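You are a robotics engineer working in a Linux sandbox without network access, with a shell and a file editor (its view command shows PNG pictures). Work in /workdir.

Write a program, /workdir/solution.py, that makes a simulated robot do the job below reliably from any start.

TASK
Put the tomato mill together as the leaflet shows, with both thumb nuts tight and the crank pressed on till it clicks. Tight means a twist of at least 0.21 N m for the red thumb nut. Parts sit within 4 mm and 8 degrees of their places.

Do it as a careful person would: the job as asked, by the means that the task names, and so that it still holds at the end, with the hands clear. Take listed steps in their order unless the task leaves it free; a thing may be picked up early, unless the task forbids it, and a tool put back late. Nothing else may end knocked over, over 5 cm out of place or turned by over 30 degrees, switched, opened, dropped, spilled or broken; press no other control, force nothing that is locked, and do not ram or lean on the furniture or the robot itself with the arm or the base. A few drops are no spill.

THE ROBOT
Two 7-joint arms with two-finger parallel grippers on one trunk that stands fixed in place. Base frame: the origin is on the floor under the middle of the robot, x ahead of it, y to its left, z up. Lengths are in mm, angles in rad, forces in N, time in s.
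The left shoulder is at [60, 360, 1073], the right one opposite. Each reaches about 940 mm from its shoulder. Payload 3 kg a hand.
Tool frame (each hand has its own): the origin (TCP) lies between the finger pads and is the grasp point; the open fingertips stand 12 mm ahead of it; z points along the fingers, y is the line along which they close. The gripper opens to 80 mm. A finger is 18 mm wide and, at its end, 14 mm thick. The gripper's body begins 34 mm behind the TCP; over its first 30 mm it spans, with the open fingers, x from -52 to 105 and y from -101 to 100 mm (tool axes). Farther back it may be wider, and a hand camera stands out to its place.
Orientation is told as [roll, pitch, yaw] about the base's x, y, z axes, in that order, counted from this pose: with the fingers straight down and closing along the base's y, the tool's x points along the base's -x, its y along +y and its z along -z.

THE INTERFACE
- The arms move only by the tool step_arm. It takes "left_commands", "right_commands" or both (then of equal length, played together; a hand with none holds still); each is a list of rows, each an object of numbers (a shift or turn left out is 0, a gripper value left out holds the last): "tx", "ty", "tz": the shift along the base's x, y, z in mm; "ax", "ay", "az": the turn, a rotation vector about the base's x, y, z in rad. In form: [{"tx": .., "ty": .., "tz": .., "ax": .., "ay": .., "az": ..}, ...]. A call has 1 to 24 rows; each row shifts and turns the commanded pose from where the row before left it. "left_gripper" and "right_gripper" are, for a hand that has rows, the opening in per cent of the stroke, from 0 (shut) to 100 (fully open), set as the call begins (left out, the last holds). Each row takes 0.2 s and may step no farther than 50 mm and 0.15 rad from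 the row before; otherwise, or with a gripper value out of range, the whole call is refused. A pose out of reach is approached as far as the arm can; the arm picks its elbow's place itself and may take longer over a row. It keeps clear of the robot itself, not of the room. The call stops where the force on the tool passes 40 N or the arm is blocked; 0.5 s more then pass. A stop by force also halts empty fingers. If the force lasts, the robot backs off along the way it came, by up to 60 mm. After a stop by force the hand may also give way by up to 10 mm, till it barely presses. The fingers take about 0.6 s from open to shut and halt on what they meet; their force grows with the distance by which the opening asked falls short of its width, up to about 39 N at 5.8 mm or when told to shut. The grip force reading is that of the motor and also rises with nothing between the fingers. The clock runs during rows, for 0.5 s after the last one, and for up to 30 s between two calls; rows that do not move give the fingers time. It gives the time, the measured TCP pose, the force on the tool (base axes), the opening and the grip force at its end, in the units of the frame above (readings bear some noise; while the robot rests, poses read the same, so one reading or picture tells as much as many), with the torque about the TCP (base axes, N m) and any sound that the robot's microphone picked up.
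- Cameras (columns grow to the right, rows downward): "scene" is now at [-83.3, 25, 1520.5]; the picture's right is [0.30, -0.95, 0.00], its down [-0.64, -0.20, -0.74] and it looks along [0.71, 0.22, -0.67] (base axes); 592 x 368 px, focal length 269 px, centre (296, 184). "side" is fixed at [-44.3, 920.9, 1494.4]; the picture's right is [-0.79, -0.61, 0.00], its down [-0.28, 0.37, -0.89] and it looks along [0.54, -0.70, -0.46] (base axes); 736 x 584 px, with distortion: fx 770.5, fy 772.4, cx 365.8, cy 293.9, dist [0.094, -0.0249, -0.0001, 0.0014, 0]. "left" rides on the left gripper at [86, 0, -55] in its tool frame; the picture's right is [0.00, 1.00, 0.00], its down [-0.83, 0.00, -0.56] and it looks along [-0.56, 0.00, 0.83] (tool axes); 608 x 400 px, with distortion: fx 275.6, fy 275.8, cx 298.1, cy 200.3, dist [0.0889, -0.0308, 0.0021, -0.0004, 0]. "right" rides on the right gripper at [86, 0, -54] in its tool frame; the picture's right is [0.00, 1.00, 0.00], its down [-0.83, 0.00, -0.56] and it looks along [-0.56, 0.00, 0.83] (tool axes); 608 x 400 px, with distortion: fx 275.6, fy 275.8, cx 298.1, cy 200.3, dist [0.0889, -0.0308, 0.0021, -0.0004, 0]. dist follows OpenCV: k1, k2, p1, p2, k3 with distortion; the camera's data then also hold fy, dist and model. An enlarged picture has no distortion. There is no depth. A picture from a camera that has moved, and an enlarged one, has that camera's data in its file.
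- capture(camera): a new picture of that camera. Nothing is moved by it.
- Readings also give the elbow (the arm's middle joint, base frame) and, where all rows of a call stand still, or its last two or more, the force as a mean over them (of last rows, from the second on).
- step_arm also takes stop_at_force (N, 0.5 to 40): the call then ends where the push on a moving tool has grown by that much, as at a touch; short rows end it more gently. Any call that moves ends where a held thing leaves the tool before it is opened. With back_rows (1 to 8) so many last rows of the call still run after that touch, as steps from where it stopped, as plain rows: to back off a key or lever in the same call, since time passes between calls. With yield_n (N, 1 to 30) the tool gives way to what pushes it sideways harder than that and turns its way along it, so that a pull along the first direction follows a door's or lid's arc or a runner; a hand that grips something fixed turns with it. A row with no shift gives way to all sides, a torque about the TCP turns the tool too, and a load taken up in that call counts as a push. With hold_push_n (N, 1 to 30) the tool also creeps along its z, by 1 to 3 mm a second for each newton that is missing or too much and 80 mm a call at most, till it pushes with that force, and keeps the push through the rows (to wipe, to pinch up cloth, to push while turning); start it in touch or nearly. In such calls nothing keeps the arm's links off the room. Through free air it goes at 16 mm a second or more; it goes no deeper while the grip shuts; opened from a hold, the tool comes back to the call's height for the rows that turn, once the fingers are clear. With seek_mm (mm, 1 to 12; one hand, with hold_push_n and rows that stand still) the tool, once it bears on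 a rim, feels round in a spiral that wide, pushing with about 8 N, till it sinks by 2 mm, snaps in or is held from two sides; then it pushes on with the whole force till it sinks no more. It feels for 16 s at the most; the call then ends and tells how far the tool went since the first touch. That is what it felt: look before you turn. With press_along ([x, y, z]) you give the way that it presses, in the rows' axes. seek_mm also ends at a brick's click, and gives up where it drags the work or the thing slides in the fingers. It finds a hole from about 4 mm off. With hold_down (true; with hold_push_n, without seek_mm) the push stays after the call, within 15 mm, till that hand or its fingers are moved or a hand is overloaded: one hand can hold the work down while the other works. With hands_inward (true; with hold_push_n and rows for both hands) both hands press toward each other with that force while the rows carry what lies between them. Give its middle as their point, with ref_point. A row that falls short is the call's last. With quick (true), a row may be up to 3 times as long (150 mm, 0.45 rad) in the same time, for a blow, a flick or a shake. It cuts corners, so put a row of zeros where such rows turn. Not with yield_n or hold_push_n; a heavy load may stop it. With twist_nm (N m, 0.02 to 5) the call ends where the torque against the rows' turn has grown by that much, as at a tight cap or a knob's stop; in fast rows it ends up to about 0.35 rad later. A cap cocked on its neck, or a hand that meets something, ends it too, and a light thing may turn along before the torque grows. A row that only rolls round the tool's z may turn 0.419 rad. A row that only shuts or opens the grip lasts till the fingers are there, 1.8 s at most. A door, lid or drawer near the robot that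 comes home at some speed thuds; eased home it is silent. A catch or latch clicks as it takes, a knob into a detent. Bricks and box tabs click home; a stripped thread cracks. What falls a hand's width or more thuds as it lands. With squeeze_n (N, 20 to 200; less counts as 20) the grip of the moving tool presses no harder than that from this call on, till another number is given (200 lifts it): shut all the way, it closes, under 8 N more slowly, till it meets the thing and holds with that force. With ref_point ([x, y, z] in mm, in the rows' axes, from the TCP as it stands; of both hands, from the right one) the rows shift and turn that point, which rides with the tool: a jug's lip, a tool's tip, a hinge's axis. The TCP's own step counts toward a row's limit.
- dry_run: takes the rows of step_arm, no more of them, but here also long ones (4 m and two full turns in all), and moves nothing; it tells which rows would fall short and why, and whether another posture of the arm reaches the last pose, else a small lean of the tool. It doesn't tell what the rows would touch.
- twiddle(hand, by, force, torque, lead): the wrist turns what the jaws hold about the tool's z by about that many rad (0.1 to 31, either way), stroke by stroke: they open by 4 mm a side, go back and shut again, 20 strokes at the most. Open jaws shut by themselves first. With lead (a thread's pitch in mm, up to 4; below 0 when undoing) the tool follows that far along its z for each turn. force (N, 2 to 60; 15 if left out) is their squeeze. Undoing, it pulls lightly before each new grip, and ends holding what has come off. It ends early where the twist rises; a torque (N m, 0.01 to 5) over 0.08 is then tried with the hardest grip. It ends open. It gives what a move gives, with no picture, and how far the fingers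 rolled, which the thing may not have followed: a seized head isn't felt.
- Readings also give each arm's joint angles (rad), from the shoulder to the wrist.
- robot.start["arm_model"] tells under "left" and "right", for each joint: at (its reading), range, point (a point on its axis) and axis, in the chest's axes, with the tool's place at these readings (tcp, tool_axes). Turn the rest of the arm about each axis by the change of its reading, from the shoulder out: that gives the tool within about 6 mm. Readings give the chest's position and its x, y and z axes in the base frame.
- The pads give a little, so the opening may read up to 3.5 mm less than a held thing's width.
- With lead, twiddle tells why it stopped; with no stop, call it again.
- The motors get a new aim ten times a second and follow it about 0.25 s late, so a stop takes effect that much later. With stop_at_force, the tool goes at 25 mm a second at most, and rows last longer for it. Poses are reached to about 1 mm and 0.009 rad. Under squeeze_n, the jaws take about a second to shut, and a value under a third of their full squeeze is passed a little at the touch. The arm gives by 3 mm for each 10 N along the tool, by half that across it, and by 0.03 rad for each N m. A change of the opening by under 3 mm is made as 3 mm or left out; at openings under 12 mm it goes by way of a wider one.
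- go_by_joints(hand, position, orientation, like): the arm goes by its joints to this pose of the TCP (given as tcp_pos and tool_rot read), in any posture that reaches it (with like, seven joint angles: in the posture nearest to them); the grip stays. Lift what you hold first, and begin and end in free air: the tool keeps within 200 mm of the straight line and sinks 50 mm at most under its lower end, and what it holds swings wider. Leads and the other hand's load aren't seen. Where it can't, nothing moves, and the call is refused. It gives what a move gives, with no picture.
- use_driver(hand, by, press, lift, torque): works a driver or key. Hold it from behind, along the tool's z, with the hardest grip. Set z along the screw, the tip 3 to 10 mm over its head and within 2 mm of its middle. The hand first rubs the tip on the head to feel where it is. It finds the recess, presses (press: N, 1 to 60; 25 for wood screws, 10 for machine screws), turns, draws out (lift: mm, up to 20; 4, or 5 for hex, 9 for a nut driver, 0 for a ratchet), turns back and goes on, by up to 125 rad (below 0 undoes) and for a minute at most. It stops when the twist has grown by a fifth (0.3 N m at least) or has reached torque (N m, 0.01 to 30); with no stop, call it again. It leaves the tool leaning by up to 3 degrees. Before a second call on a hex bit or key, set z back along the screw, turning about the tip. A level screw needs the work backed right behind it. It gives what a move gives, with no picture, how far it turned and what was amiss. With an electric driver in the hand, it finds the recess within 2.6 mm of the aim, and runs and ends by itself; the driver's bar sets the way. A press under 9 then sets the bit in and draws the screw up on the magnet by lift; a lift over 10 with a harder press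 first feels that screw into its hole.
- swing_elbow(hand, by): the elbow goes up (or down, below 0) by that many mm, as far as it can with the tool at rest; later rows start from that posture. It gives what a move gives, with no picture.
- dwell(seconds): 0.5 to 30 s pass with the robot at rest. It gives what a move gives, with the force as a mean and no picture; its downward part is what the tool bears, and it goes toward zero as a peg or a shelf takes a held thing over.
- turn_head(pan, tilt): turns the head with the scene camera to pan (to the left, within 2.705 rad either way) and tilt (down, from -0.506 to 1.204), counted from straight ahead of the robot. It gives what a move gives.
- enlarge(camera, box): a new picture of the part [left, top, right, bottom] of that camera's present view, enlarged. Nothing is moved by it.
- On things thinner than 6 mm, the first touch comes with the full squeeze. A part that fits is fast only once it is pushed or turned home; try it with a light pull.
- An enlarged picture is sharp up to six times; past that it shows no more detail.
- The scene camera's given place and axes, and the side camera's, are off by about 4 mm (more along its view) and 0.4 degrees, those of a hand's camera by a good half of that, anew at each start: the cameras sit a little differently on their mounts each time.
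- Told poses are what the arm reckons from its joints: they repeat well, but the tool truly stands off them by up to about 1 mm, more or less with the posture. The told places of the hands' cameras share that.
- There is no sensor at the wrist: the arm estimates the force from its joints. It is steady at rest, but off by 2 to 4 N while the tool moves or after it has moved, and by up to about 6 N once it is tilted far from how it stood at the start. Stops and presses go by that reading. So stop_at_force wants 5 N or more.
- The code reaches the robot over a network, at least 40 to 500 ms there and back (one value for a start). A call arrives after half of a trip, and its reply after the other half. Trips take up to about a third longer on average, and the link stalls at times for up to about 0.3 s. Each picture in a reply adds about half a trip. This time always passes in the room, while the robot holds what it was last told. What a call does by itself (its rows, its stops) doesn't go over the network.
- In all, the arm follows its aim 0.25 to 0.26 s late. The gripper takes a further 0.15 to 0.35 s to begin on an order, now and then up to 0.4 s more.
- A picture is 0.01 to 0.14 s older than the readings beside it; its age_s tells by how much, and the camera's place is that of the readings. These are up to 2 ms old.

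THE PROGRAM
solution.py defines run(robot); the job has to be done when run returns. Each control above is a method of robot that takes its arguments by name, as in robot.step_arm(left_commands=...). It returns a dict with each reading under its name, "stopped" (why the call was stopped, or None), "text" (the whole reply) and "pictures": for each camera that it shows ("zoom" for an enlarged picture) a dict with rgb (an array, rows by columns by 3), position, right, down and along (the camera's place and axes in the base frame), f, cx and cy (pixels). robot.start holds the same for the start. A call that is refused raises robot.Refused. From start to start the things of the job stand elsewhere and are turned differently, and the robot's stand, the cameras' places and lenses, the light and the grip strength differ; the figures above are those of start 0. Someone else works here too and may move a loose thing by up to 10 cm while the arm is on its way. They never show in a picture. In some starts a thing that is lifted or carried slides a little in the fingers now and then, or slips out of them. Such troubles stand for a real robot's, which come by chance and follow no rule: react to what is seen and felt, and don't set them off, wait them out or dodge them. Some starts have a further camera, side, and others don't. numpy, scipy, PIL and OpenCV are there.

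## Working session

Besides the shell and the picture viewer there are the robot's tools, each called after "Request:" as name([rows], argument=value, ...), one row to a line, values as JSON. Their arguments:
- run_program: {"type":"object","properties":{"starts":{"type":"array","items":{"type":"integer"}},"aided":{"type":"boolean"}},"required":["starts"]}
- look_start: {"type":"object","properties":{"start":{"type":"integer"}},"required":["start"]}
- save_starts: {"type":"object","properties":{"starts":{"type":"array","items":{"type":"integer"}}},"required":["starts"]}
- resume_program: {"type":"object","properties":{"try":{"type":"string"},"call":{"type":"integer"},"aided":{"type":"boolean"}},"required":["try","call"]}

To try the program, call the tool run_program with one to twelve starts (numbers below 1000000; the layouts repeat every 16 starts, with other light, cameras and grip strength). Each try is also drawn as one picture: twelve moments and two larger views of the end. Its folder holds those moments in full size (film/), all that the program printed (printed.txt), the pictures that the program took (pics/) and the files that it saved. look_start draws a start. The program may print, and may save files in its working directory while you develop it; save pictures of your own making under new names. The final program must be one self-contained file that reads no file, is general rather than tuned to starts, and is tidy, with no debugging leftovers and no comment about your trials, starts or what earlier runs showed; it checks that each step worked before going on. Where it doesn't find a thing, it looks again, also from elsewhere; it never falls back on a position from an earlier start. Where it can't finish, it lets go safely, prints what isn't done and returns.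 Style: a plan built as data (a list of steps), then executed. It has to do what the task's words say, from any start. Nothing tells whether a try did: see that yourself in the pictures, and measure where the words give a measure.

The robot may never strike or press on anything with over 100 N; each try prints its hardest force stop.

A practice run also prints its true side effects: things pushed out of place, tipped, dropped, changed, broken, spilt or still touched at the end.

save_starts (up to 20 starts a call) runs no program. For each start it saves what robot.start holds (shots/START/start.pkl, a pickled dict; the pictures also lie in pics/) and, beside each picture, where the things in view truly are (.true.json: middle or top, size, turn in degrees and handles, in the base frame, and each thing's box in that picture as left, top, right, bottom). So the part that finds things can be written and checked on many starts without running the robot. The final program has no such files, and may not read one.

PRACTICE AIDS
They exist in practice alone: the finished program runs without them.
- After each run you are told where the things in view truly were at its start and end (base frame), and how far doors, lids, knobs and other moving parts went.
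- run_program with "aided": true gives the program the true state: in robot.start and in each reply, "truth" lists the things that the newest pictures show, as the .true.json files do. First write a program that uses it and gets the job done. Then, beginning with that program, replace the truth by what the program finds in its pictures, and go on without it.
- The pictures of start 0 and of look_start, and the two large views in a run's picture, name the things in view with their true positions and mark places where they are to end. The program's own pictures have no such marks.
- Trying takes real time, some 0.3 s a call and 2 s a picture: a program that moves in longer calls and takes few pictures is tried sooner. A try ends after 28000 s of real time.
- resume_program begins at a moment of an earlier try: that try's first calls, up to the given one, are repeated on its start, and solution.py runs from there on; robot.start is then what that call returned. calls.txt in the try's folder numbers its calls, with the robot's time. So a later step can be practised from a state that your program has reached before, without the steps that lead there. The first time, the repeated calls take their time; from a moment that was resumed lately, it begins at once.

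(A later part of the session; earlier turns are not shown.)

```bash
cd /workdir && cat src/a_head.py src/c_parts.py src/e_arm.py
```

```text
"""Put the tomato mill together.

The parts are found by fitting their shapes to pictures from the hand cameras. PLAN, at the end, lists them in the
leaflet's order; each is carried to its seat, made fast if it has to be, and looked at again before the next one.
"""
import itertools
import math
from contextlib import suppress
from dataclasses import dataclass, replace

import cv2
import numpy as np
from scipy import ndimage
from scipy.linalg import block_diag
from scipy.spatial.distance import cdist
from scipy.spatial.transform import Rotation

X, Y, Z = np.eye(3)


# ---------------------------------------------------------------- poses

def unit(v):
    v = np.asarray(v, float)
    return v / np.maximum(np.linalg.norm(v, axis=-1, keepdims=True), 1e-9)


def turn(rotvec):
    return cv2.Rodrigues(np.asarray(rotvec, float))[0]


def rotvec(R):
    skew = np.array([R[2, 1] - R[1, 2], R[0, 2] - R[2, 0], R[1, 0] - R[0, 1]]) / 2
    sine, cosine = math.sqrt(skew @ skew), (R[0, 0] + R[1, 1] + R[2, 2] - 1) / 2
    if cosine < -0.99:
        return Rotation.from_matrix(R[:3, :3]).as_rotvec()
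    return skew * (math.atan2(sine, cosine) / sine if sine > 1e-9 else 1.0)


def pose(p=(0, 0, 0), R=np.eye(3)):
    T = np.eye(4)
    T[:3, :3], T[:3, 3] = R[:3, :3], p
    return T


def inverse(T):
    return pose(-T[:3, :3].T @ T[:3, 3], T[:3, :3].T)


def apply(T, points):
    return np.asarray(points, float) @ T[:3, :3].T + T[:3, 3]


def shifted(T, by):
    return pose(T[:3, 3] + by, T)


def angle_between(a, b):
    return math.acos(np.clip(unit(a) @ unit(b), -1, 1))


def swing(a, b):
    """The shortest turn that takes direction a to direction b."""
    axis = np.cross(a, b)
    return turn(unit(axis if np.linalg.norm(axis) > 1e-9 else X) * angle_between(a, b))


def flat(v):
    return np.asarray(v, float) * (1, 1, 0)


# ---------------------------------------------------------------- the kit, in mm
# Each part has its own frame: z is up once it is fitted, and the origin lies in the middle of its underside.
# The bowl's x runs through its two studs, and its handle points along -y.

SEAT, EAR, STUD_TOP, STUD_X = 62.0, 134.5, 151.0, 110.2
ROTOR_FOOT, ROTOR_LENGTH = SEAT + 5.0, 99.0
BAR_TOP = EAR + 5.0
CLEAR = ROTOR_FOOT + ROTOR_LENGTH + 20.0  # a height at which a carried part passes over the mill
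BOARD_X, BOARD_Y, BOARD_THICKNESS, BOARD_TOP = 440.0, 160.0, 14.0, 754.0
SOCKET = (-245.0, 70.0, 0.0)
STROKE = 80.0


def bowl_body():
    return lathe([(60.7, 61), (60.9, 71.6), (96.3, 132.6), (92.6, 131.6), (58.2, 71.6), (58, SEAT - 0.7),
                  (51.4, SEAT - 0.7), (51.4, 60)], hollow=True, sides=64)


def stud(side):
    return lathe([(2.9, EAR), (2.9, STUD_TOP - 1), (2, STUD_TOP)], pose(side * STUD_X * X), sides=16)


def bowl_fittings():
    handle = pose((0, -106.8, 122.8), swing(Z, -Y))
    solids = [lathe([(8.9, 0), (10.9, 2), (10.9, 63), (8.9, 65)], handle, RED, sides=16)]
    for side in (-1, 1):
        solids += [block(sorted((side * 93.7, side * 126)), (-13.4, 13.4), (EAR - 4.2, EAR)), stud(side)]
    for k in range(3):
        out = turn(Z * k * 2 * math.pi / 3) @ Y
        solids += [lathe([(9, 0), (9, 11.8)], pose(104 * out), RED, sides=16),
                   rod(104 * out + 11.8 * Z, 93.9 * out + 88.4 * Z, 4)]
    return solids


def rotor_core():
    return [lathe([(3, 0), (3.9, 1), (3.9, 13)], sides=16),
            lathe([(13, 13), (13, 30), (12, 31)], sides=24),
            lathe([(4, 31), (4, ROTOR_LENGTH - 0.9), (3.1, ROTOR_LENGTH)], sides=20)]


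def rotor_blade():
    section = ((12.6, 0), (12.6, 2.1), (51, 2.1), (51, 0))
    return loft([[(r * math.cos(a), r * math.sin(a), z + up) for r, up in section]
                 for a, z in zip(np.linspace(0, 5.79, 13), np.linspace(-0.5, 27.3, 13))])


def crank_solids():
    hub = [(10.9, 0), (10.9, 14.2), (10, 15.1), (10.9, 16), (10.9, 19), (9.9, 20),
           (0.01, 20), (0.01, 15), (4.3, 15), (4.3, 0.9), (5.2, 0)]
    knob = [(6.4, 4.5), (9.7, 15), (12, 27), (12.6, 36), (12.3, 41), (10.7, 43.8), (8, 45)]
    return [lathe(hub, hollow=True), block((8, 71.3), (-7.5, 7.5), (0.1, 4.5)), lathe(knob, pose(63 * X), RED)]


def bar_solids():
    holes = [lathe([(r, 4.9), (r, 5.02)], pose(x * X), sides=20) for x, r in ((-110, 3.6), (0, 7.5), (110, 3.6))]
    return [block((-126, 126), (-12.8, 12.8), (0, 5))] + holes


def finger_solids(gap):
    def section(half, inner, outer, z):
        return [(-half, inner, z), (half, inner, z), (half, outer, z), (-half, outer, z)]

    tip = [(8.8, -5.9), (8.6, 9.2), (7.9, 10.8), (6.1, 11.7)]
    finger = [[section(half, 0, 9.4, z) for half, z in tip], [section(half, 9.4, 14.25, z) for half, z in tip],
              [section(10.25, 17.1, 24.8, -22), section(9, 8, 15.5, -6.2)]]
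    return [loft(apply(pose(R=turn(Z * a)) @ pose(Y * gap / 2), rings)) for a in (0, math.pi) for rings in finger]


def board_fixtures():
    pegs = [lathe([(4, 0), (4, 7)], pose((-365, y, 0)), sides=8) for y in (-30, 70)]
    rests = [block((x - 4, x + 4), (80, 120), (0, 8)) for x in (250, 350)]
    return [lathe([(11, 0), (11, 14), (4.5, 14), (4.5, 0)], pose(SOCKET), hollow=True, sides=16)] + pegs + rests


FIXTURES = Mesh(*board_fixtures())
MESHES = {
    'board': Mesh(block((-BOARD_X, BOARD_X), (-BOARD_Y, BOARD_Y), (-BOARD_THICKNESS, 0)), *board_fixtures()),
    'leaflet': Mesh(loft([[(-210, y, z), (210, y, z), (210, y + 2, z), (-210, y + 2, z)]
                          for y, z in ((0, 0), (134, 265))])),
    'bowl': Mesh(bowl_body(), *bowl_fittings()),
    'disc': Mesh(lathe([(56.5, 0), (56.5, 2.6), (55.8, 3.2), (11, 3.2), (11, 17.1), (10.1, 18), (5.5, 18),
                        (4.6, 17.1), (4.6, 0)], hollow=True, sides=40)),
    'rotor': Mesh(*rotor_core(), rotor_blade()),
    'spring': Mesh(lathe([(8.1, 0), (8.5, 0.4), (8.2, 1.5), (8.2, 32.5), (8.5, 33.6), (8.1, 34), (6.4, 34), (6, 33.6),
                          (6, 0.4), (6.4, 0)], paint=RIBBED, hollow=True)),
    'bar': Mesh(*bar_solids()),
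    'bush': Mesh(lathe([(6.3, 0), (7, 0.7), (7, 5), (11.3, 5), (12, 5.7), (12, 14.3), (11.3, 15), (5.2, 15),
                        (4.5, 14.3), (4.5, 0.7), (5.2, 0)], hollow=True)),
    'nut': Mesh(lathe([(6.8, 0), (7.5, 0.7), (7.5, 4), (3.25, 4), (3.25, 0.8), (4.05, 0)], hollow=True),
                lathe([(14.35, 4), (14.6, 5), (14.6, 16), (14.35, 17), (4.05, 17), (3.25, 16.2), (3.25, 4)],
                      paint=RED, hollow=True)),
    'crank': Mesh(*crank_solids()),
}
ROUND_CORES = {'bowl': Mesh(bowl_body()), 'rotor': Mesh(*rotor_core())}
TRIMMINGS = {'bowl': Mesh(*bowl_fittings()), 'rotor': Mesh(rotor_blade())}


def spins(R, count):
    return [turn(Z * k * 2 * math.pi / count) @ R for k in range(count)]


def leanings(degrees, pitch):
    """Turns that tip z by each of these angles to all sides, about pitch degrees apart."""
    tilts = np.radians(degrees)
    return [R for t in tilts for R in spins(turn(Y * t), max(1, round(360 * math.sin(t) / pitch)))]


WAYS_OF_LYING = {
    'board': spins(np.eye(3), 240)[160:201],
    'leaflet': spins(np.eye(3), 90)[56:80],
    'bowl': leanings((0, 5), 5),
    'disc': leanings((0, 8), 12),
    'rotor': leanings((0, 8, 16, 24, 32, 40, 48, 62, 76, 120, 132), 8),
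    'spring': leanings((0, 70, 90), 12),
    'bar': spins(np.eye(3), 120)[:60],
    'bush': leanings((0, 35, 62, 90, 145, 180), 24),
    'nut': leanings((0, 30, 60, 90, 150, 180), 24),
    'crank': [R for roll, dip in ((0, 0), (-1.43, 0), (1.43, 0), (-1.75, 0.2), (1.75, 0.2))
              for R in spins(turn(Y * dip) @ turn(X * roll), 48)],
}


# ---------------------------------------------------------------- arms

DOWN = np.diag([-1.0, 1.0, -1.0])
PICTURE = np.array([608, 400])
TOUCH = 6.0
ROW_KEYS = ('tx', 'ty', 'tz', 'ax', 'ay', 'az')


class Setback(Exception):
    """Something did not go as meant; the step may be tried again."""


def heading(yaw, pitch=0.0):
    """The tool's axes: fingers down, leaning by pitch about their closing line, turned by yaw."""
    return turn(Z * yaw) @ turn(Y * pitch) @ DOWN


@dataclass
class Load:
    """What a hand holds: its name, its pose in the tool's frame, and the stretch of it between the pads."""
    name: str
    pose: np.ndarray
    hold: 'Hold'
    pick: np.ndarray = None  # the tool's pose where it is taken

    @property
    def up(self):
        """The direction in the tool's frame that pointed up where the load lay."""
        return self.pick[2, :3]


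class Arm:
    """One arm with its gripper and hand camera."""

    def __init__(self, robot, name):
        self.robot, self.name = robot, name
        self.side = 1 if name == 'left' else -1
        self.model = {k: np.array(v, float) for k, v in robot.start['arm_model'][name].items()}
        self.chest = pose(robot.start['chest position'], np.array(robot.start['chest axes'], float).T)
        self.shoulder = apply(self.chest, self.model['point'][0])
        self.rest = pose(self.shoulder + (260, 0, 120), heading(-0.4 * self.side))
        self.note(robot.start)
        self.aim, self.load = self.tool, None
        self.lens = robot.start['pictures'][name]
        self.mount = inverse(self.tool) @ told_camera(self.lens)

    def note(self, reply):
        def get(key):
            return np.array(reply[f'{self.name}_{key}'], float)

        self.tool = pose(get('tcp_pos'), Rotation.from_euler('xyz', get('tool_rot')).as_matrix() @ DOWN)
        self.joints, self.gap = get('joint angles'), float(get('finger_gap'))
        self.reply = reply
        return reply

    def forward(self, joints):
        """The tool's pose and each joint's point and axis at these angles."""
        R, p, points, axes = self.chest[:3, :3], self.chest[:3, 3], [], []
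        for point, axis, by in zip(self.model['point'], self.model['axis'], joints - self.model['at']):
            points.append(R @ point + p)
            axes.append(R @ axis)
            R = R @ turn(axis * by)
            p = points[-1] - R @ point
        return pose(R @ self.model['tcp'] + p, R @ self.model['tool_axes'].T), np.array(points), np.array(axes)

    def posture(self, T):
        """Easy joint angles, elbow up, that put the tool at T, or None."""
        wrist = apply(T, (0, 0, -207))
        if np.linalg.norm(wrist - self.shoulder) > 803:
            return None
        low, high = self.model['range'].T + np.array([[0.1], [-0.1]])
        low[3], high[3] = 0.62, high[3] + 0.07
        middle, free = (low[6] + high[6]) / 2, np.array([1, 1, 0.15, 1, 1, 1, 1.0])
        q, worst = np.array([0, 0.3, 0, 2.0, 0, 0.9, 0]), math.inf
        for count in range(30):
            now, points, axes = self.forward(q)
            miss = np.concatenate([(T[:3, 3] - now[:3, 3]) / 400, rotvec(T[:3, :3] @ now[:3, :3].T)])
            before, worst = worst, np.abs(miss).max()
            if worst < 0.002:
                return q if low[6] <= q[6] <= high[6] and abs(q[2]) < 0.7 else None
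            if count > 8 and worst > 0.97 * before:
                break
            jac = np.vstack([np.cross(axes, now[:3, 3] - points).T / 400, axes.T])
            step = free * (jac.T @ np.linalg.solve(jac * free @ jac.T + 0.002 * np.eye(6), miss))
            q = q + step * min(1.0, 0.6 / np.abs(step).max())
            q[:6] = q[:6].clip(low[:6], high[:6])
            q[6] = (q[6] - middle + math.pi) % (2 * math.pi) + middle - math.pi
        return None

    def strain(self, joints):
        """How near the joints are to their ends, or the arm to its full stretch."""
        low, high = self.model['range'].T
        slack = np.r_[joints - low, high - joints, joints[3] - 0.5]
        return float(np.square((1 - slack / 0.7).clip(0)).sum())

    def azimuth(self, point):
        return math.atan2(point[1] - self.shoulder[1], point[0] - self.shoulder[0])

    def play(self, rows, **options):
        """One step_arm call; gives why it stopped, if it did."""
        reply = self.note(self.robot.step_arm(**{f'{self.name}_commands': rows}, **options))
        for row in rows:
            step = np.array([row.get(k, 0.0) for k in ROW_KEYS])
            self.aim = nudged(self.aim, step, self.aim[:3, 3])
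        if reply['stopped'] or 'hold_push_n' in options or not self.is_at(self.aim, 4.0):
            self.aim = self.tool
        return reply['stopped']

    def is_at(self, T, within):
        off = inverse(self.tool) @ T
        return np.linalg.norm(off[:3, 3]) < within and np.linalg.norm(rotvec(off)) < within / 100

    def follow(self, corners, pace=40.0, **options):
        """Go through these poses in straight lines, at most pace mm a row; gives why it stopped, if it did."""
        steps, at = [], self.aim
        for T in corners:
            step = np.r_[T[:3, 3] - at[:3, 3], rotvec(T[:3, :3] @ at[:3, :3].T)]
            count = math.ceil(max(np.linalg.norm(step[:3]) / pace, np.linalg.norm(step[3:]) / 0.14))
            if np.abs(step).max() > 1e-6:
                steps, at = steps + [step / count] * count, T
        rows = [dict(zip(ROW_KEYS, map(float, step))) for step in steps]
        for k in range(0, len(rows), 24):
            stopped = self.play(rows[k:k + 24], **options)
            if stopped:
                return stopped
        return None

    def swing_to(self, T, joints):
        """Go to pose T by the joints, into that posture; gives why it stopped, if it did."""
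        angles = Rotation.from_matrix(T[:3, :3] @ DOWN).as_euler('xyz')
        reply = self.note(self.robot.go_by_joints(hand=self.name, position=T[:3, 3].tolist(),
                                                  orientation=angles.tolist(), like=joints.tolist()))
        self.aim = T if self.is_at(T, 4.0) else self.tool
        return reply['stopped']

    def advance(self, shift, pace):
        """Shift the tool gently, and stop at a touch; gives why it stopped, if it did."""
        return self.follow([shifted(self.aim, shift)], pace, stop_at_force=TOUCH)

    def home_in(self, T, point=(0, 0, 0)):
        """Take out the arm's small errors, so that this point of the tool comes to where T puts it."""
        for _ in range(4):
            miss = np.r_[apply(T, point) - apply(self.tool, point), rotvec(T[:3, :3] @ self.tool[:3, :3].T)]
            if np.linalg.norm(miss[:3]) < 0.35 and np.linalg.norm(miss[3:]) < 0.004:
                return
            self.follow([nudged(self.aim, 0.8 * miss, apply(self.aim, point))])

    def jaws(self, gap, **options):
        share = float(np.clip(100 * gap / STROKE, 0, 100))
        self.play([{}] * 5, **{f'{self.name}_gripper': share}, **options)

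    def twiddle(self, **options):
        reply = self.note(self.robot.twiddle(hand=self.name, **options))
        self.aim = self.tool
        return reply

    def roll(self, by):
        """Roll about the tool's z and rest; gives the twist against a clockwise roll."""
        self.play([dict(zip(ROW_KEYS[3:], (by * self.tool[:3, 2]).tolist())), {}, {}, {}])
        return -self.tool[:3, 2] @ self.reply[f'{self.name}_wrist_torque']

    def proof_twist(self, twist):
        """Grip what lies between the open jaws and turn it by small steps, up to that twist; gives the twist felt."""
        gap, felt = self.gap, []
        self.roll(-0.4)
        idle = np.mean([self.roll(0.035) for _ in range(6)])
        self.jaws(0)
        while len(felt) < 4 or len(felt) < 16 and np.mean(felt[-4:]) < twist:
            felt.append(self.roll(0.035) - idle)
        self.jaws(gap)
        return np.mean(felt[-4:])

    def holds(self):
        return self.load is not None and -4.5 < self.gap - self.load.hold.width < 3.0

    def check_load(self):
        if self.load and not self.holds():
            name, self.load = self.load.name, None
            raise Setback(f'the {name} has slipped out')

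    def viewpoint(self, point, azimuth, slant, distance):
        """The tool's pose from which the camera sees a point along that azimuth, slant rad off the plumb line."""
        R = heading(azimuth, float(np.clip(0.5 - slant, 0, 0.3)))
        sight = turn(Z * azimuth) @ (math.sin(slant), 0, -math.cos(slant))
        return pose(point - distance * sight - R @ self.mount[:3, 3], R)

    def pixel(self, point):
        """Where a point lies in the camera's whole picture, and how deep."""
        local = apply(inverse(self.tool @ self.mount), point)
        depth = max(local[2], 30.0)
        return local[:2] / depth * self.lens['f'] + (self.lens['cx'], self.lens['cy']), depth

    def sees(self, point):
        return np.all(np.abs(self.pixel(point)[0] - PICTURE / 2) < PICTURE / 2 - 10)

    def zoom(self, point, radius):
        """An enlarged view of the ball of that radius round a point, once the arm has settled."""
        self.note(self.robot.dwell(seconds=0.5))
        middle, depth = self.pixel(point)
        height = np.clip(2 * radius * self.lens['f'] / depth, PICTURE[1] / 6, PICTURE[1])
        size = np.floor(PICTURE * height / PICTURE[1])
        corner = np.rint(np.clip(middle - size / 2, 0, PICTURE - size))
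        box = [int(b) for b in (*corner, *(corner + size))]
        picture = self.robot.enlarge(camera=self.name, box=box)['pictures']['zoom']
        hand = [(Mesh(*finger_solids(self.gap)), self.tool)]
        if self.load:
            hand.append((MESHES[kind_of(self.load.name)], self.tool @ self.load.pose))
        return View(picture, self.tool, self.mount, hand)

    def sight_fingers(self):
        """Find how the camera sits on the hand from views of the open fingers; gives those views."""
        views = [self.zoom(apply(self.tool, (2, side * 50, -3)), 21) for side in (-1, 1)]
        for view in views:
            view.hidden_by = []
        fingers, tool = Mesh(*finger_solids(STROKE)), views[0].tool
        T = tool
        for doubt in (3.0, 0.7):
            T, sure = fit(fingers, T, views, [doubt] * 3, (0.003, 0.001, 0.003), tool, (0, 0, 0), 800)
        if sure > 0.4:
            self.mount = inverse(T) @ tool @ self.mount
        return views if sure > 0.4 else []
```

```bash
cd /workdir && cat dev/lib.py dev/stress.py dev/chain.py dev/x_log.py; ls runs/041_start335 runs/041_start335/film; ls runs/035_start111 | head -50; tail -30 runs/041_start335/calls.txt
```

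```text
import glob,pickle,time,sys,os,json
import numpy as np
np.set_printoptions(precision=2,suppress=True,linewidth=200)
for _f in sorted(glob.glob('/workdir/src/*.py')):
    exec(compile(open(_f).read(),_f,'exec'),globals())
def load(p): return pickle.load(open(p+'.pkl','rb'))
def draw(view,things,count=1200,col=(0,255,0),rot=True,scale=1):
    im=view.rgb.copy()
    if scale!=1: im=cv2.resize(im,None,fx=scale,fy=scale,interpolation=cv2.INTER_CUBIC)
    for m,T in things:
        _,px,_,w=view.outline(m,T,count)
        for p,ww in zip(px,w):
            q=np.rint((p+0.5)*scale-0.5).astype(int)
            im[q[1],q[0]]=col if ww==1 else (0,200,255)
    return im[::-1,::-1].copy() if rot else im
def sheet(ims,cols=3,path='/tmp/a.png',labels=None):
    h=max(i.shape[0] for i in ims); w=max(i.shape[1] for i in ims)
    W=np.zeros((h*((len(ims)+cols-1)//cols),w*cols,3),np.uint8)
    for k,i in enumerate(ims):
        i=np.ascontiguousarray(i)
        if labels: cv2.putText(i,str(labels[k]),(3,14),0,0.45,(255,255,0),1,cv2.LINE_AA)
        W[h*(k//cols):h*(k//cols)+i.shape[0],w*(k%cols):w*(k%cols)+i.shape[1]]=i
    cv2.imwrite(path,W[:,:,::-1])
def tri(obs):
    """obs: (view,(u,v) in the 180-degree turned picture)"""
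    A=np.zeros((3,3));b=np.zeros(3);rs=[]
    for v,p in obs:
        p=v.size-1-np.array(p,float)
        r=unit(v.camera[:3,:3]@np.r_[(p-v.centre)/v.focal,1]); M=np.eye(3)-np.outer(r,r); A+=M;b+=M@v.eye;rs.append((M,v.eye))
    P=np.linalg.solve(A,b); return P,[round(float(np.linalg.norm(M@(P-e))),2) for M,e in rs]
def mkview(d):
    v=View.__new__(View); v.camera=d['camera']; v.focal=d['focal']; v.centre=d['centre']; v.rgb=d['rgb']; v.size=np.array(v.rgb.shape[1::-1]); v.maps={}
    v.hidden_by=[(Mesh(*finger_solids(80)),d['tool'])] if d.get('tool') is not None else []
    v.hand=v.masked=v.hidden_by; v.tool=d.get('tool')
    return v
def dataset(s):
    d=load(f'/workdir/data/{s}'); return {k:(mkview(v) if k!='truth' else v) for k,v in d.items()}
def tname(t): return t['name'].split()[-1]
def restore(path,robot=None):
    d=pickle.load(open(path,'rb')); job=Job.__new__(Job); job.robot=robot; job.poses=d['poses']; job.fitted=d['fitted']; job.overview=None; job.fast=d.get('fast',set()); job.failed=[]; job.arms=[]; job.witness=None
    for s in d['arms']:
        a=Arm.__new__(Arm); a.__dict__.update(s); a.robot=robot
        if a.load: a.load=Load(a.load[0],a.load[1],Hold(**a.load[2]),*a.load[3:])
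        job.arms.append(a)
    return job
def desc(T): return f"{T[:3,3].round(0)} lean {math.degrees(angle_between(T[:3,2],-Z)):.0f}{'u' if T[2,0]>0.05 else 'd' if T[2,0]<-0.05 else ''} yaw {math.degrees(math.atan2(-T[1,0],-T[0,0])):.0f}"

Move.pick=property(lambda m:m.load.pick)
import sys; sys.path.insert(0,'/workdir/dev')
from chain import *
rng=np.random.default_rng(int(sys.argv[1])); t0=time.time()
runs=sorted(glob.glob('/workdir/runs/033_*')+glob.glob('/workdir/runs/035_*')+glob.glob('/workdir/runs/030_*'))
WAYS={'spring':[turn(Y*math.pi/2)],'bush':[turn(Y*math.radians(a)) for a in (0,90,180)],'nut':[turn(Y*math.radians(a)) for a in (0,90,180)],'bar':[np.eye(3)],'disc':[np.eye(3)],
 'crank':[turn(Y*d)@turn(X*r) for r,d in ((0,0),(-1.43,0),(1.43,0),(-1.75,.2),(1.75,.2))],'rotor':[turn(Y*math.radians(a)) for a in (20,40,70,125)]}
while time.time()-t0<float(sys.argv[2]):
    r=runs[rng.integers(len(runs))]; st=PLAN[int(sys.argv[3]) if len(sys.argv)>3 else rng.integers(8)]; kind=kind_of(st.name)
    cps=sorted((int(f.split('/')[-1].split('_')[1]),f) for f in glob.glob(r+'/cp_*_'+st.name.replace(' ','_')+'.pkl'))
    if not cps: continue
    job=restore(cps[0][1])
    if st.name not in job.poses: continue
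    m=MESHES[kind]; p0=job.poses[st.name][:3,3]; b=job.poses['bowl'][:3,3]
    p=p0+(b-p0)*rng.uniform(0,0.5)+np.r_[rng.normal(size=2)*50,0]
    R=turn(Z*rng.uniform(0,6.28))@WAYS[kind][rng.integers(len(WAYS[kind]))]
    T=pose(p-R@m.middle,R); loc=apply(inverse(job.poses['board']),apply(T,m.verts))
    on=(np.abs(loc[:,0])<440)&(np.abs(loc[:,1])<160)
    if on.any() and not on.all() or loc[:,1].min()<-195: continue
    T=shifted(T,Z*(-loc[:,2].min()-14*(not on.any())))
    if cdist(apply(T,m.cloud)[::5],job.space(st.name).things).min()<3: continue
    job.poses[st.name]=T; out=chain(job,st.name); ok='FIT' in out[-1]
    print('OK ' if ok else 'BAD',len(out),r[-12:],st.name,T[:3,3].round(0),'rel bowl',(T[:3,3]-b)[:2].round(0),'tilt %.0f'%math.degrees(angle_between(T[:3,2],Z)),'top',T[:2,2].round(1), '' if ok else '\n     '+'\n     '.join(out[:3]))
import sys; sys.path.insert(0,'/workdir/dev')
from lib import *
def settled(kind,T):
    m=MESHES[kind]; tilt=angle_between(T[:3,2],Z); c=apply(T,m.middle)
    if tilt<0.5 and kind!='rotor': R=swing(T[:3,2],Z)
    elif 1.2<tilt<2.0 and kind in ROLLERS: R=swing(T[:3,2],unit(flat(T[:3,2])))
    else: return T
    T=nudged(T,np.r_[0,0,0,rotvec(R)],c); return shifted(T,Z*(754-apply(T,m.verts)[:,2].min()))
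def chain(job,name,quiet=False):
    step=[s for s in PLAN if s.name==name][0]; failed=[]; out=[]
    for k in range(8):
        t=time.process_time()
        try: m=choose_move(job,step,failed)
        except Setback as e: out.append(str(e)); break
        failed.append(m); T=m.leave@m.load.pose
        out.append(f"{m.arm.name} c{m.cost:.1f} ask {math.degrees(askew(m.load)):.0f} {desc(m.pick)} -> {'FIT' if m.fits else 'relay t%.0f'%math.degrees(angle_between(T[:3,2],Z))} {desc(m.leave)} {time.process_time()-t:.1f}s")
        if m.fits: break
        job.poses[name]=settled(kind_of(name),T)
    return out
if __name__=='__main__':
    for a in sys.argv[1:]:
        job=restore('/workdir/runs/'+a); name=a.split('/')[-1].split('_',2)[2][:-4].replace('_',' ')
        print(a); print('   '+'\n   '.join(chain(job,name)))


# ---- development logging
import pickle,time,os,sys,traceback
np.set_printoptions(precision=2,suppress=True,linewidth=200)
Move.pick=property(lambda m:m.load.pick); CALLS=[0]; SAVE=[True]; JOB=[None]; NP=[0]
def show(n,T):
    k=kind_of(n); return f"{n} {T[:3,3].round(1)} tilt {math.degrees(angle_between(T[:3,2],Z)):.1f} yaw {math.degrees(math.atan2(T[1,0],T[0,0])):.1f}"
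def desc(T): return f"{T[:3,3].round(0)} lean {math.degrees(angle_between(T[:3,2],-Z)):.0f}{'u' if T[2,0]>0.05 else 'd' if T[2,0]<-0.05 else ''} yaw {math.degrees(math.atan2(-T[1,0],-T[0,0])):.0f}"
def say(*a):
    with open('log.txt','a') as f: print(f'[{CALLS[0]}]',*a,file=f)
def overlay(tag,views,mesh,T):
    if not SAVE[0]: return
    ims=[]
    for v in views[:6]:
        im=v.rgb.copy()
        try:
            for p in np.rint(v.outline(mesh,T,700)[1]).astype(int): im[p[1],p[0]]=(0,255,0)
        except Exception: pass
        ims.append(cv2.resize(im,(608,400))[::-1,::-1,::-1])
    if ims:
        while len(ims)>3 and len(ims)%3: ims.append(ims[0]*0)
        im=np.hstack(ims) if len(ims)<=3 else np.vstack([np.hstack(ims[:3]),np.hstack(ims[3:])])
        cv2.imwrite(f'o{CALLS[0]:04d}_{NP[0]}_{tag}.jpg',im); NP[0]+=1
class Proxy:
    def __init__(s,r): s._r=r; s.start=r.start; s.Refused=r.Refused
    def __getattr__(s,k):
        f=getattr(s._r,k)
        def g(**kw):
            CALLS[0]+=1; r=f(**kw)
            if k=='dwell':
                with open('dw.txt','a') as fl: print(CALLS[0],{h:(r[h+'_tcp_pos'],r[h+'_tool_rot'],r[h+'_finger_gap']) for h in('left','right')},file=fl)
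            elif k not in('enlarge','capture'):
                h=kw.get('hand') or ('left' if 'left_commands' in kw else 'right'); rows=kw.get(h+'_commands',[])
                with open('all.txt','a') as fl: print(CALLS[0],k,h,len(rows),np.round([sum(x.get(c,0) for x in rows) for c in ROW_KEYS[:3]],1),{a:b for a,b in kw.items() if a in('stop_at_force','left_gripper','right_gripper')},r[h+'_tcp_pos'],r[h+'_tool_rot'],'F',r[h+'_force'],'gap',r[h+'_finger_gap'],'elbow',r[h+'_elbow'],r['stopped'] and r['stopped'][:100],r.get('heard',''),file=fl)
            if k=='twiddle' or 'hold_push_n' in kw or 'twist_nm' in kw or (k=='step_arm' and r['stopped']) or 'heard' in r:
                h=kw.get('hand') or ('left' if 'left_commands' in kw else 'right')
                extra={a:(b.split('): ')[-1][:90] if isinstance(b,str) else b) for a,b in r.items() if not a.startswith(('left','right','chest','head','stopped in')) and a not in('text','pictures','truth','time')}
                say('   *',k,[a for a in kw if a in('hold_push_n','seek_mm','stop_at_force')],h,r[h+'_tcp_pos'],'F',r[h+'_force'],'M',r[h+'_wrist_torque'],'gap',r[h+'_finger_gap'],extra)
            return r
        return g
_id=identify
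def identify(kind,guess,views,trust):
    T,s=_id(kind,guess,views,trust); say('  id',f'{s:.2f}',show(kind,T))
    if s<0.5: overlay('id_'+kind,views,MESHES[kind],T)
    return T,s
_fit=fit
def fit(mesh,T,views,*a,**k):
    T2,s=_fit(mesh,T,views,*a,**k); who=sys._getframe(1).f_code.co_qualname
    if who.startswith(('Job.','sighted_top')):
        who=who.split('.')[1] if '.' in who else 'mark'; p=np.asarray(k.get('about',a[3] if len(a)>3 else mesh.middle)); d=apply(T2,p)-apply(T,p); r=np.degrees(rotvec(T2[:3,:3]@T[:3,:3].T))
        if who=='sight_load': R=views[0].tool[:3,:3]; d,r=d@R,r@R
        say('  ',who,f'{s:.2f} n{len(views)} d',d,'r',r); overlay(who,views,mesh,T2)
    return T2,s
_st=sighted_top
def sighted_top(mark,T,views):
    p=_st(mark,T,views); say('   TOP',mark.owner,p,'d',p-apply(T,mark.top)); return p
_fc=fit_camera
def fit_camera(m,T,v,f):
    m2,T2=_fc(m,T,v,f); d=m2@inverse(m); say('  cal',len(v),d[:3,3],np.degrees(rotvec(d)),show('bowl',T2)); return m2,T2
_cm=choose_move
def choose_move(b,st,failed):
    name=st.name; t=time.process_time(); m=_cm(b,st,failed); T=m.leave@m.load.pose
    say(f"MOVE {name} {m.arm.name} c{m.cost:.1f} ask {math.degrees(askew(m.load)):.0f} {desc(m.pick)} -> {'FIT' if m.fits else 'relay t%.0f'%math.degrees(angle_between(T[:3,2],Z))} {desc(m.leave)} {time.process_time()-t:.1f}s"); return m
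def checkpoint(job,tag):
    pickle.dump(dict(fast=job.fast,poses=job.poses,fitted=job.fitted,arms=[{k:v for k,v in a.__dict__.items() if k not in('robot','reply','load')}|{'load':a.load and (a.load.name,a.load.pose,a.load.hold.__dict__,a.load.pick)} for a in job.arms],calls=CALLS[0]),open(f'cp_{CALLS[0]}_{tag}.pkl','wb'))
def restore(robot,path):
    d=pickle.load(open(path,'rb')); job=Job.__new__(Job); job.robot=robot; job.poses=d['poses']; job.fitted=d['fitted']; job.overview=None; job.fast=d.get('fast',set()); job.failed=[]; job.arms=[]; job.witness=None; CALLS[0]=d['calls']
    for s in d['arms']:
        a=Arm.__new__(Arm); a.__dict__.update(s); a.robot=robot
        if a.load: a.load=Load(a.load[0],a.load[1],Hold(**a.load[2]),*a.load[3:])
        job.arms.append(a); a.reply=robot.start
    job.witness=job.arms[0]
    return job
_do=Job.attempt
def attempt(self,step):
    say('STEP',step.name); checkpoint(self,step.name.replace(' ','_'))
    try: _do(self,step)
    except Exception as e: say('SETBACK',repr(e)); raise
    if step.name in self.fitted: say('FITTED',show(step.name,self.offset(step)))
Job.attempt=attempt
_lg=Job.release
def release(self,arm):
    if arm.load: say('   release',show(arm.load.name,inverse(self.poses['bowl'])@arm.tool@arm.load.pose),'F',arm.reply[arm.name+'_force'],'gap',arm.gap)
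    return _lg(self,arm)
Job.release=release
_run=run
def run(robot):
    try: _run(Proxy(robot))
    except Exception: traceback.print_exc(file=sys.stdout)
    import resource; print('end cpu',round(time.process_time()),'MB',resource.getrusage(resource.RUSAGE_SELF).ru_maxrss//1000)
def snap(arm,tag,point=None,radius=25):
    v=arm.zoom(apply(arm.tool,(0,0,8)) if point is None else point,radius); cv2.imwrite(f'o{CALLS[0]:04d}_{tag}.jpg',cv2.resize(v.rgb,(608,400))[::-1,::-1,::-1]); return v
_roll=Arm.roll; _pt=Arm.proof_twist; ROLLS=[]
def roll(self,by):
    r=_roll(self,by); ROLLS.append(round(float(r),2)); return r
def proof_twist(self,t):
    ROLLS.clear(); r=_pt(self,t); say('   proof',round(r,3),ROLLS[1:7],ROLLS[7:]); return r
Arm.roll=roll; Arm.proof_twist=proof_twist
runs/041_start335:
calls.txt
film
film.png
pics
printed.txt
solution.py

runs/041_start335/film:
00_0s.png
01_44s.png
02_94s.png
03_166s.png
04_283s.png
05_431s.png
06_690s.png
07_850s.png
08_1048s.png
09_1339s.png
10_1677s.png
11_2032s.png
all.txt
calls.txt
cp_177_disc.pkl
cp_218_disc.pkl
cp_231_rotor.pkl
cp_282_rotor.pkl
cp_295_spring.pkl
cp_344_spring.pkl
cp_357_bar.pkl
cp_421_bar.pkl
cp_435_bush.pkl
cp_461_bush.pkl
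cp_487_bush.pkl
cp_508_bush.pkl
cp_531_bush.pkl
cp_554_bush.pkl
cp_577_bush.pkl
cp_602_bush.pkl
cp_662_bush.pkl
cp_675_first_nut.pkl
cp_757_first_nut.pkl
cp_769_second_nut.pkl
cp_847_second_nut.pkl
cp_859_crank.pkl
cp_886_crank.pkl
cp_944_crank.pkl
dw.txt
film
film.png
log.txt
o0197_0_confirm.jpg
o0210_1_sight_load.jpg
o0210_2_sight_load.jpg
o0212_3_confirm.jpg
o0231_4_id_rotor.jpg
o0256_5_mark.jpg
o0256_6_mark.jpg
o0256_7_mark.jpg
o0262_8_confirm.jpg
o0273_10_sight_load.jpg
o0273_9_sight_load.jpg
o0275_11_confirm.jpg
o0295_12_id_spring.jpg
o0318_13_mark.jpg
o0318_14_mark.jpg
o0318_15_mark.jpg
o0324_16_confirm.jpg
o0333_17_sight_load.jpg
o0333_18_sight_load.jpg
o0335_19_confirm.jpg
1119 1983.2 s enlarge
1120 1985.9 s go_by_joints
1121 1987.0 s step_arm
1122 1988.1 s dwell
1123 1988.3 s enlarge
1124 1991.4 s go_by_joints
1125 1992.6 s dwell
1126 1992.7 s enlarge
1127 1996.9 s step_arm
1128 1998.6 s go_by_joints
1129 1999.7 s dwell
1130 1999.9 s enlarge
1131 2003.2 s go_by_joints
1132 2004.3 s dwell
1133 2004.5 s enlarge
1134 2007.9 s go_by_joints
1135 2009.0 s step_arm
1136 2010.2 s dwell
1137 2010.3 s enlarge
1138 2013.5 s go_by_joints
1139 2014.6 s dwell
1140 2014.8 s enlarge
1141 2019.0 s step_arm
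1142 2021.5 s go_by_joints
1143 2022.6 s dwell
1144 2022.8 s enlarge
1145 2026.0 s go_by_joints
1146 2027.2 s dwell
1147 2027.3 s enlarge
1148 2031.8 s go_by_joints
```

View /workdir/runs/041_start335/film.png

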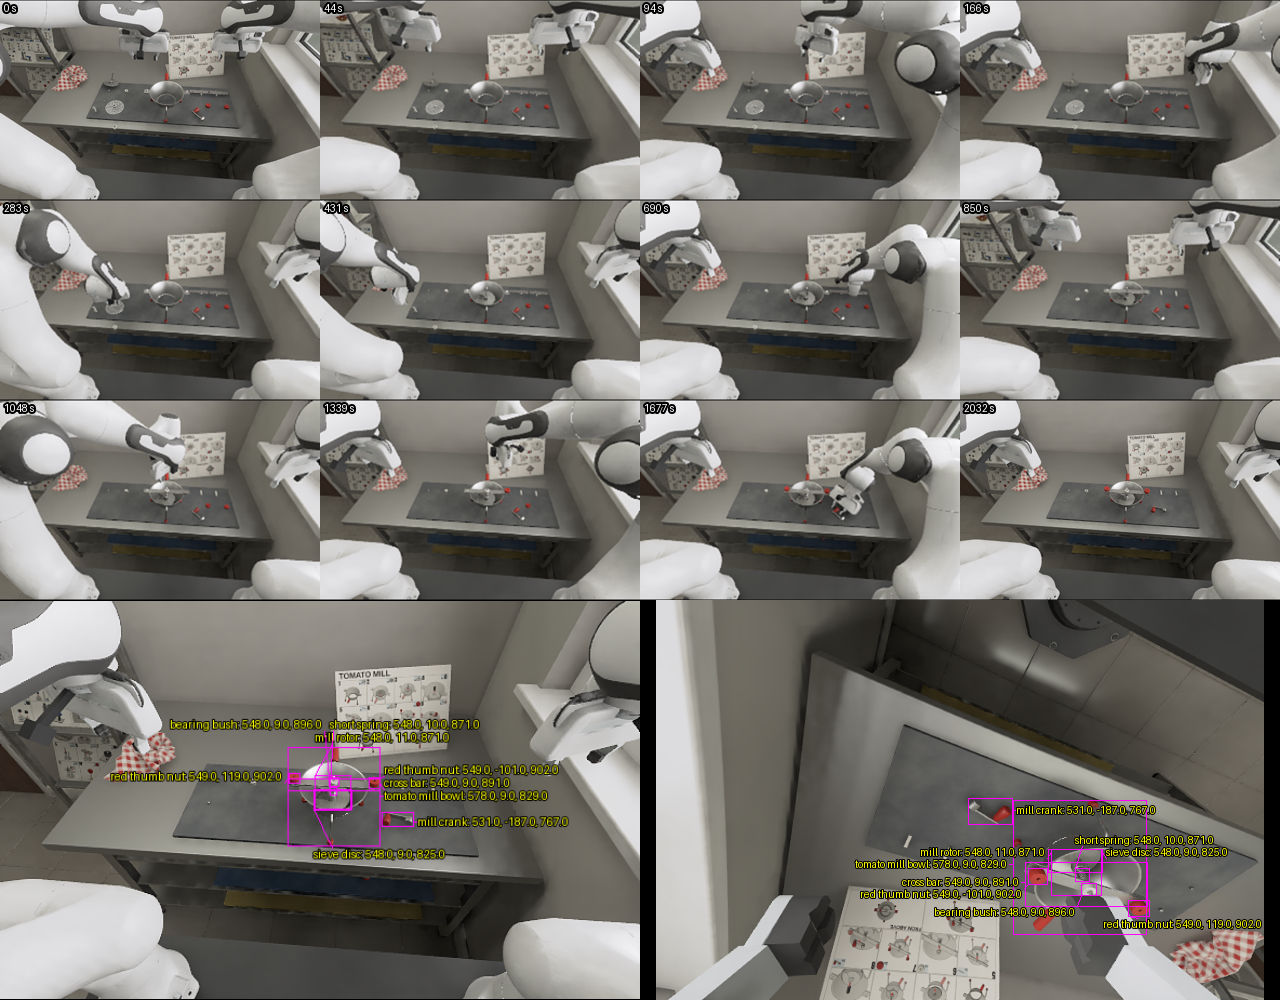

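```bash
cd /workdir && grep -n "twiddle" runs/041_start335/calls.txt | tail -5; awk 'NR>=880 && NR<=960' runs/041_start335/calls.txt | tr '\n' ';'; ls runs/041_start335/pics | tail -130 | tr '\n' ' '; grep -n "crank" runs/035_start111/log.txt | head -20
```

```text
773:773 1271.1 s twiddle
774:774 1307.4 s twiddle
855:855 1491.5 s twiddle
856:856 1555.4 s twiddle
857:857 1591.9 s twiddle
880 1627.3 s step_arm;881 1628.8 s step_arm;882 1629.6 s step_arm;883 1632.0 s go_by_joints;884 1634.8 s step_arm;885 1636.0 s dwell;886 1636.1 s enlarge;887 1639.4 s go_by_joints;888 1640.5 s dwell;889 1640.7 s enlarge;890 1644.2 s go_by_joints;891 1645.4 s dwell;892 1645.5 s enlarge;893 1648.6 s go_by_joints;894 1649.8 s dwell;895 1649.9 s enlarge;896 1654.0 s go_by_joints;897 1655.0 s step_arm;898 1656.2 s dwell;899 1656.3 s enlarge;900 1659.5 s go_by_joints;901 1660.7 s dwell;902 1660.8 s enlarge;903 1665.8 s step_arm;904 1666.9 s step_arm;905 1668.7 s go_by_joints;906 1670.5 s step_arm;907 1671.6 s dwell;908 1671.8 s enlarge;909 1673.6 s step_arm;910 1674.4 s step_arm;911 1676.8 s step_arm;912 1678.9 s step_arm;913 1680.3 s step_arm;914 1681.7 s step_arm;915 1682.7 s step_arm;916 1684.5 s go_by_joints;917 1686.9 s step_arm;918 1688.0 s dwell;919 1688.2 s enlarge;920 1691.5 s go_by_joints;921 1692.6 s dwell;922 1692.8 s enlarge;923 1695.5 s go_by_joints;924 1696.7 s dwell;925 1696.9 s enlarge;926 1698.1 s dwell;927 1698.3 s enlarge;928 1699.5 s dwell;929 1699.6 s enlarge;930 1700.9 s dwell;931 1701.0 s enlarge;932 1702.2 s dwell;933 1702.4 s enlarge;934 1703.8 s dwell;935 1704.0 s enlarge;936 1705.2 s dwell;937 1705.4 s enlarge;938 1706.6 s dwell;939 1706.8 s enlarge;940 1708.0 s dwell;941 1708.1 s enlarge;942 1709.4 s dwell;943 1709.5 s enlarge;944 1712.4 s go_by_joints;945 1713.5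 s dwell;946 1713.7 s enlarge;947 1714.9 s dwell;948 1715.1 s enlarge;949 1716.3 s dwell;950 1716.5 s enlarge;951 1717.7 s dwell;952 1717.9 s enlarge;953 1719.1 s dwell;954 1719.3 s enlarge;955 1720.5 s dwell;956 1720.7 s enlarge;957 1721.9 s dwell;958 1722.1 s enlarge;959 1723.3 s dwell;960 1723.5 s enlarge;647_zoom.json 647_zoom.png 649_zoom.json 649_zoom.png 651_zoom.json 651_zoom.png 653_zoom.json 653_zoom.png 655_zoom.json 655_zoom.png 657_zoom.json 657_zoom.png 663_zoom.json 663_zoom.png 666_zoom.json 666_zoom.png 670_zoom.json 670_zoom.png 689_zoom.json 689_zoom.png 692_zoom.json 692_zoom.png 696_zoom.json 696_zoom.png 714_zoom.json 714_zoom.png 717_zoom.json 717_zoom.png 721_zoom.json 721_zoom.png 724_zoom.json 724_zoom.png 727_zoom.json 727_zoom.png 729_zoom.json 729_zoom.png 733_zoom.json 733_zoom.png 735_zoom.json 735_zoom.png 738_zoom.json 738_zoom.png 740_zoom.json 740_zoom.png 746_zoom.json 746_zoom.png 759_zoom.json 759_zoom.png 761_zoom.json 761_zoom.png 772_zoom.json 772_zoom.png 775_zoom.json 775_zoom.png 780_zoom.json 780_zoom.png 785_zoom.json 785_zoom.png 789_zoom.json 789_zoom.png 792_zoom.json 792_zoom.png 795_zoom.json 795_zoom.png 798_zoom.json 798_zoom.png 801_zoom.json 801_zoom.png 808_zoom.json 808_zoom.png 821_zoom.json 821_zoom.png 823_zoom.json 823_zoom.png 857_zoom.json 857_zoom.png 860_zoom.json 860_zoom.png 863_zoom.json 863_zoom.png 866_zoom.json 866_zoom.png 870_zoom.json 870_zoom.png 873_zoom.json 873_zoom.png 877_zoom.json 877_zoom.png 880_zoom.json 880_zoom.png 884_zoom.json 884_zoom.png 887_zoom.json 887_zoom.png 890_zoom.json 890_zoom.png 896_zoom.json 896_zoom.png 910_zoom.json 910_zoom.png 912_zoom.json 912_zoom.png 950_zoom.json 950_zoom.png 953_zoom.json 953_zoom.png 956_zoom.json 956_zoom.png 959_zoom.json 959_zoom.png 963_zoom.json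 963_zoom.png 966_zoom.json 966_zoom.png 972_zoom.json 972_zoom.png 984_zoom.json 984_zoom.png 987_zoom.json 987_zoom.png 990_zoom.json 990_zoom.png 992_zoom.json 992_zoom.png 994_zoom.json 994_zoom.png 996_zoom.json 996_zoom.png 998_zoom.json 998_zoom.png 6:[130]   id 0.79 crank [ 466.5 -196.6  765.3] tilt 82.1 yaw 41.4
199:[853] EMPTY SEAT crank
200:[859]   id 0.29 crank [558.7  16.3 915.7] tilt 6.3 yaw 91.6
202:[859] STEP crank
203:[866]   id 0.79 crank [ 466.5 -196.6  765. ] tilt 82.1 yaw 41.3
204:[866] MOVE crank right c3.9 ask 35 [ 536. -180.  769.] lean 47u yaw -48 -> relay t0 [ 517. -304.  788.] lean 35d yaw 150 1.7s
207:[884]    release crank [-255.2    7.5    0.7] tilt 0.1 yaw 145.5 F [-2.0, -2.0, -1.1] gap 23.4
208:[886] STEP crank
209:[893]   id 0.74 crank [ 549.6 -250.8  753.6] tilt 0.0 yaw -122.7
210:[893] MOVE crank right c2.3 ask 0 [ 550. -251.  768.] lean 0 yaw 57 -> FIT [548.   5. 919.] lean 0 yaw -28 0.3s
220:[934]    release crank [ -0.2  -1.2 153.4] tilt 0.2 yaw 59.5 F [-1.0, -0.7, 0.6] gap 21.6
223:[944] STEP crank
224:[950]   id 0.81 crank [546.2   5.8 906.2] tilt 2.4 yaw 150.6
225:[950] FITTED crank [1.  2.2 1.1] tilt 2.3 yaw 58.7
```

```bash
cd /workdir && cat src/d_vision.py | sed -n 1,120p; cat runs/041_start335/pics/998_zoom.json; ls -t runs/041_start335/pics | sort -n | tail -12
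```

```text
# ---------------------------------------------------------------- pictures

SURE, CERTAIN = 0.36, 0.62  # the share of a thing's outline that the pictures have to bear out


def told_camera(picture):
    u, _, v = np.linalg.svd(np.array([picture[k] for k in ('right', 'down', 'along')], float).T)
    return pose(picture['position'], u @ v)


class View:
    """An enlarged picture with its pinhole camera and the edge and colour maps drawn from it."""

    def __init__(self, picture, tool, mount, hand):
        self.tool, self.camera = tool, tool @ mount
        self.hand, self.hidden_by, self.masked = hand, hand, hand
        self.focal = float(picture['f'])
        self.centre = np.array([picture['cx'], picture['cy']], float) - 0.5
        self.rgb = np.ascontiguousarray(picture['rgb'], np.uint8)
        self.size = np.array(self.rgb.shape[1::-1])
        self.maps = {}

    @property
    def eye(self):
        return self.camera[:3, 3]

    def project(self, points):
        local = apply(inverse(self.camera), points)
        depth = np.maximum(local[..., 2], 1.0)
        return local[..., :2] / depth[..., None] * self.focal + self.centre, depth

    def inside(self, pixels, margin=3):
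        return np.all((pixels >= margin) & (pixels < self.size - 1 - margin), axis=-1)

    def tones(self):
        """Brightness on a square-root scale, and redness."""
        if 'tones' not in self.maps:
            rgb = self.rgb.astype(np.float32)
            r, g, b = cv2.split(cv2.GaussianBlur(rgb, (0, 0), 0.8))
            redness = (r - (g + b) / 2) / (r + g + b + 25)
            self.maps['tones'] = np.sqrt(rgb.mean(2) + 10), redness - np.median(redness).clip(-0.05, 0.05)
        return self.maps['tones']

    def slopes(self, blur):
        """Edge vectors, in units of the picture's own grain."""
        if blur not in self.maps:
            best = None
            for tone, least in zip(self.tones(), (0.02, 0.004)):
                smooth = cv2.GaussianBlur(tone, (0, 0), blur)
                g = cv2.merge([cv2.Scharr(smooth, -1, 1, 0), cv2.Scharr(smooth, -1, 0, 1)]) / 32
                size = cv2.magnitude(g[..., 0].copy(), g[..., 1].copy())
                grain = max(1.6 * float(np.percentile(size[::3, ::3], 35)), least / blur)
                g, size = g / grain, size / grain
                best = (g, size) if best is None else (np.where((size > best[1])[..., None], g, best[0]), None)
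            self.maps[blur] = best[0]
        return self.maps[blur]

    def looks(self, paint, scale):
        """Where the picture shows that kind of surface, at scale pixels to the mm."""
        redness = self.tones()[1]
        if paint == RIBBED:
            busy = np.linalg.norm(self.slopes(1.0), axis=2) > 3
            return (redness < 0.15) & (cv2.blur(busy.astype(np.float32), (round(4 * scale) + 1,) * 2) > 0.4)
        return redness > 0.08 if paint == RED else redness < 0.15

    def clues(self, within, place):
        """A stack of maps that leave known things out: edges nearby for eight directions, then red."""
        slack = max(1, round(within * self.focal / np.linalg.norm(place - self.eye)))
        known = np.zeros(self.rgb.shape[:2], np.uint8)
        for mesh, T in self.masked:
            pixels, depth = self.project(apply(T, mesh.verts))
            for corners in np.rint(pixels[mesh.faces[depth[mesh.faces].min(1) > 5]]).astype(np.int32):
                cv2.fillConvexPoly(known, corners, 1)
        free = 1 - cv2.dilate(known, np.ones((5, 5), np.uint8))
        free[[0, -1]] = free[:, [0, -1]] = 0
        g = self.slopes(1.0 if slack < 5 else 2.0)
        power = (g * g).sum(2) + 1e-6
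        disc = cv2.getStructuringElement(cv2.MORPH_ELLIPSE, (2 * slack + 1,) * 2)
        layers = []
        for a in np.arange(8) * math.pi / 8:
            share = np.square(g[..., 0] * math.cos(a) + g[..., 1] * math.sin(a)) / power
            near = cv2.dilate(free * power / (power + 16) * np.square(np.square(share)), disc)
            near = cv2.blur(near, (slack | 1,) * 2)
            layers.append(near - 0.8 * cv2.blur(near, (10 * slack + 11,) * 2))
        layers.append(((self.tones()[1] - 0.07) / 0.1).clip(0, 1))
        return (np.stack(layers) * free).astype(np.float32)

    def covered(self, points, things, slack=0.6):
        """Which of the points lie behind one of the (mesh, pose) things."""
        pixels, depth = self.project(points)
        hidden = np.zeros(len(points), bool)
        if not len(points):
            return hidden
        low, high = pixels.min(0), pixels.max(0)
        for mesh, T in things:
            eye = apply(inverse(T), self.eye)
            front = np.einsum('ij,ij->i', mesh.normals, eye - mesh.middles) > 0
            uv, z = self.project(apply(T, mesh.verts))
            tri = mesh.faces[front]
            lo, hi = uv[tri].min(1), uv[tri].max(1)
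            near = np.all((hi >= low) & (lo <= high), 1) & (z[tri].min(1) > 5)
            tri, lo, hi = tri[near], lo[near], hi[near]
            i, k = np.nonzero((pixels[:, :1] >= lo[:, 0]) & (pixels[:, :1] <= hi[:, 0])
                              & (pixels[:, 1:] >= lo[:, 1]) & (pixels[:, 1:] <= hi[:, 1]))
            d = uv[tri[k]] - pixels[i, None]
            e, f = np.roll(d, -1, 1), np.roll(d, -2, 1)
            share = e[..., 0] * f[..., 1] - e[..., 1] * f[..., 0]
            share /= np.minimum(share.sum(1, keepdims=True), -1e-9)
            nearness = (share / z[tri[k]]).sum(1)
            hidden[i[(share.min(1) > 0) & (nearness * (depth[i] - slack) > 1)]] = True
        return hidden

    def outline(self, mesh, T, count):
        """The visible edge points of a mesh at pose T: places, pixels, pixel normals, weights."""
        points, runs, contour = mesh.outline(apply(inverse(T), self.eye), count)
        points, runs = apply(T, points), runs @ T[:3, :3].T
        pixels = self.project(points)[0]
        along = unit(self.project(points + 0.1 * runs)[0] - pixels)
        keep = self.inside(pixels)
        keep[keep] = ~self.covered(points[keep], [(mesh, T)] + self.hidden_by)
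{"position": [374.6, 295.5, 1257.4], "right": [0.1527, 0.9883, 0.0028], "down": [0.8437, -0.1318, 0.5205], "along": [0.5148, -0.0771, -0.8538], "f": 668.5, "cx": 318.9, "cy": 417.7, "age_s": 0.049}1198_zoom.json
1198_zoom.png
1201_zoom.json
1201_zoom.png
1205_zoom.json
1205_zoom.png
1208_zoom.json
1208_zoom.png
1212_zoom.json
1212_zoom.png
1215_zoom.json
1215_zoom.png
```

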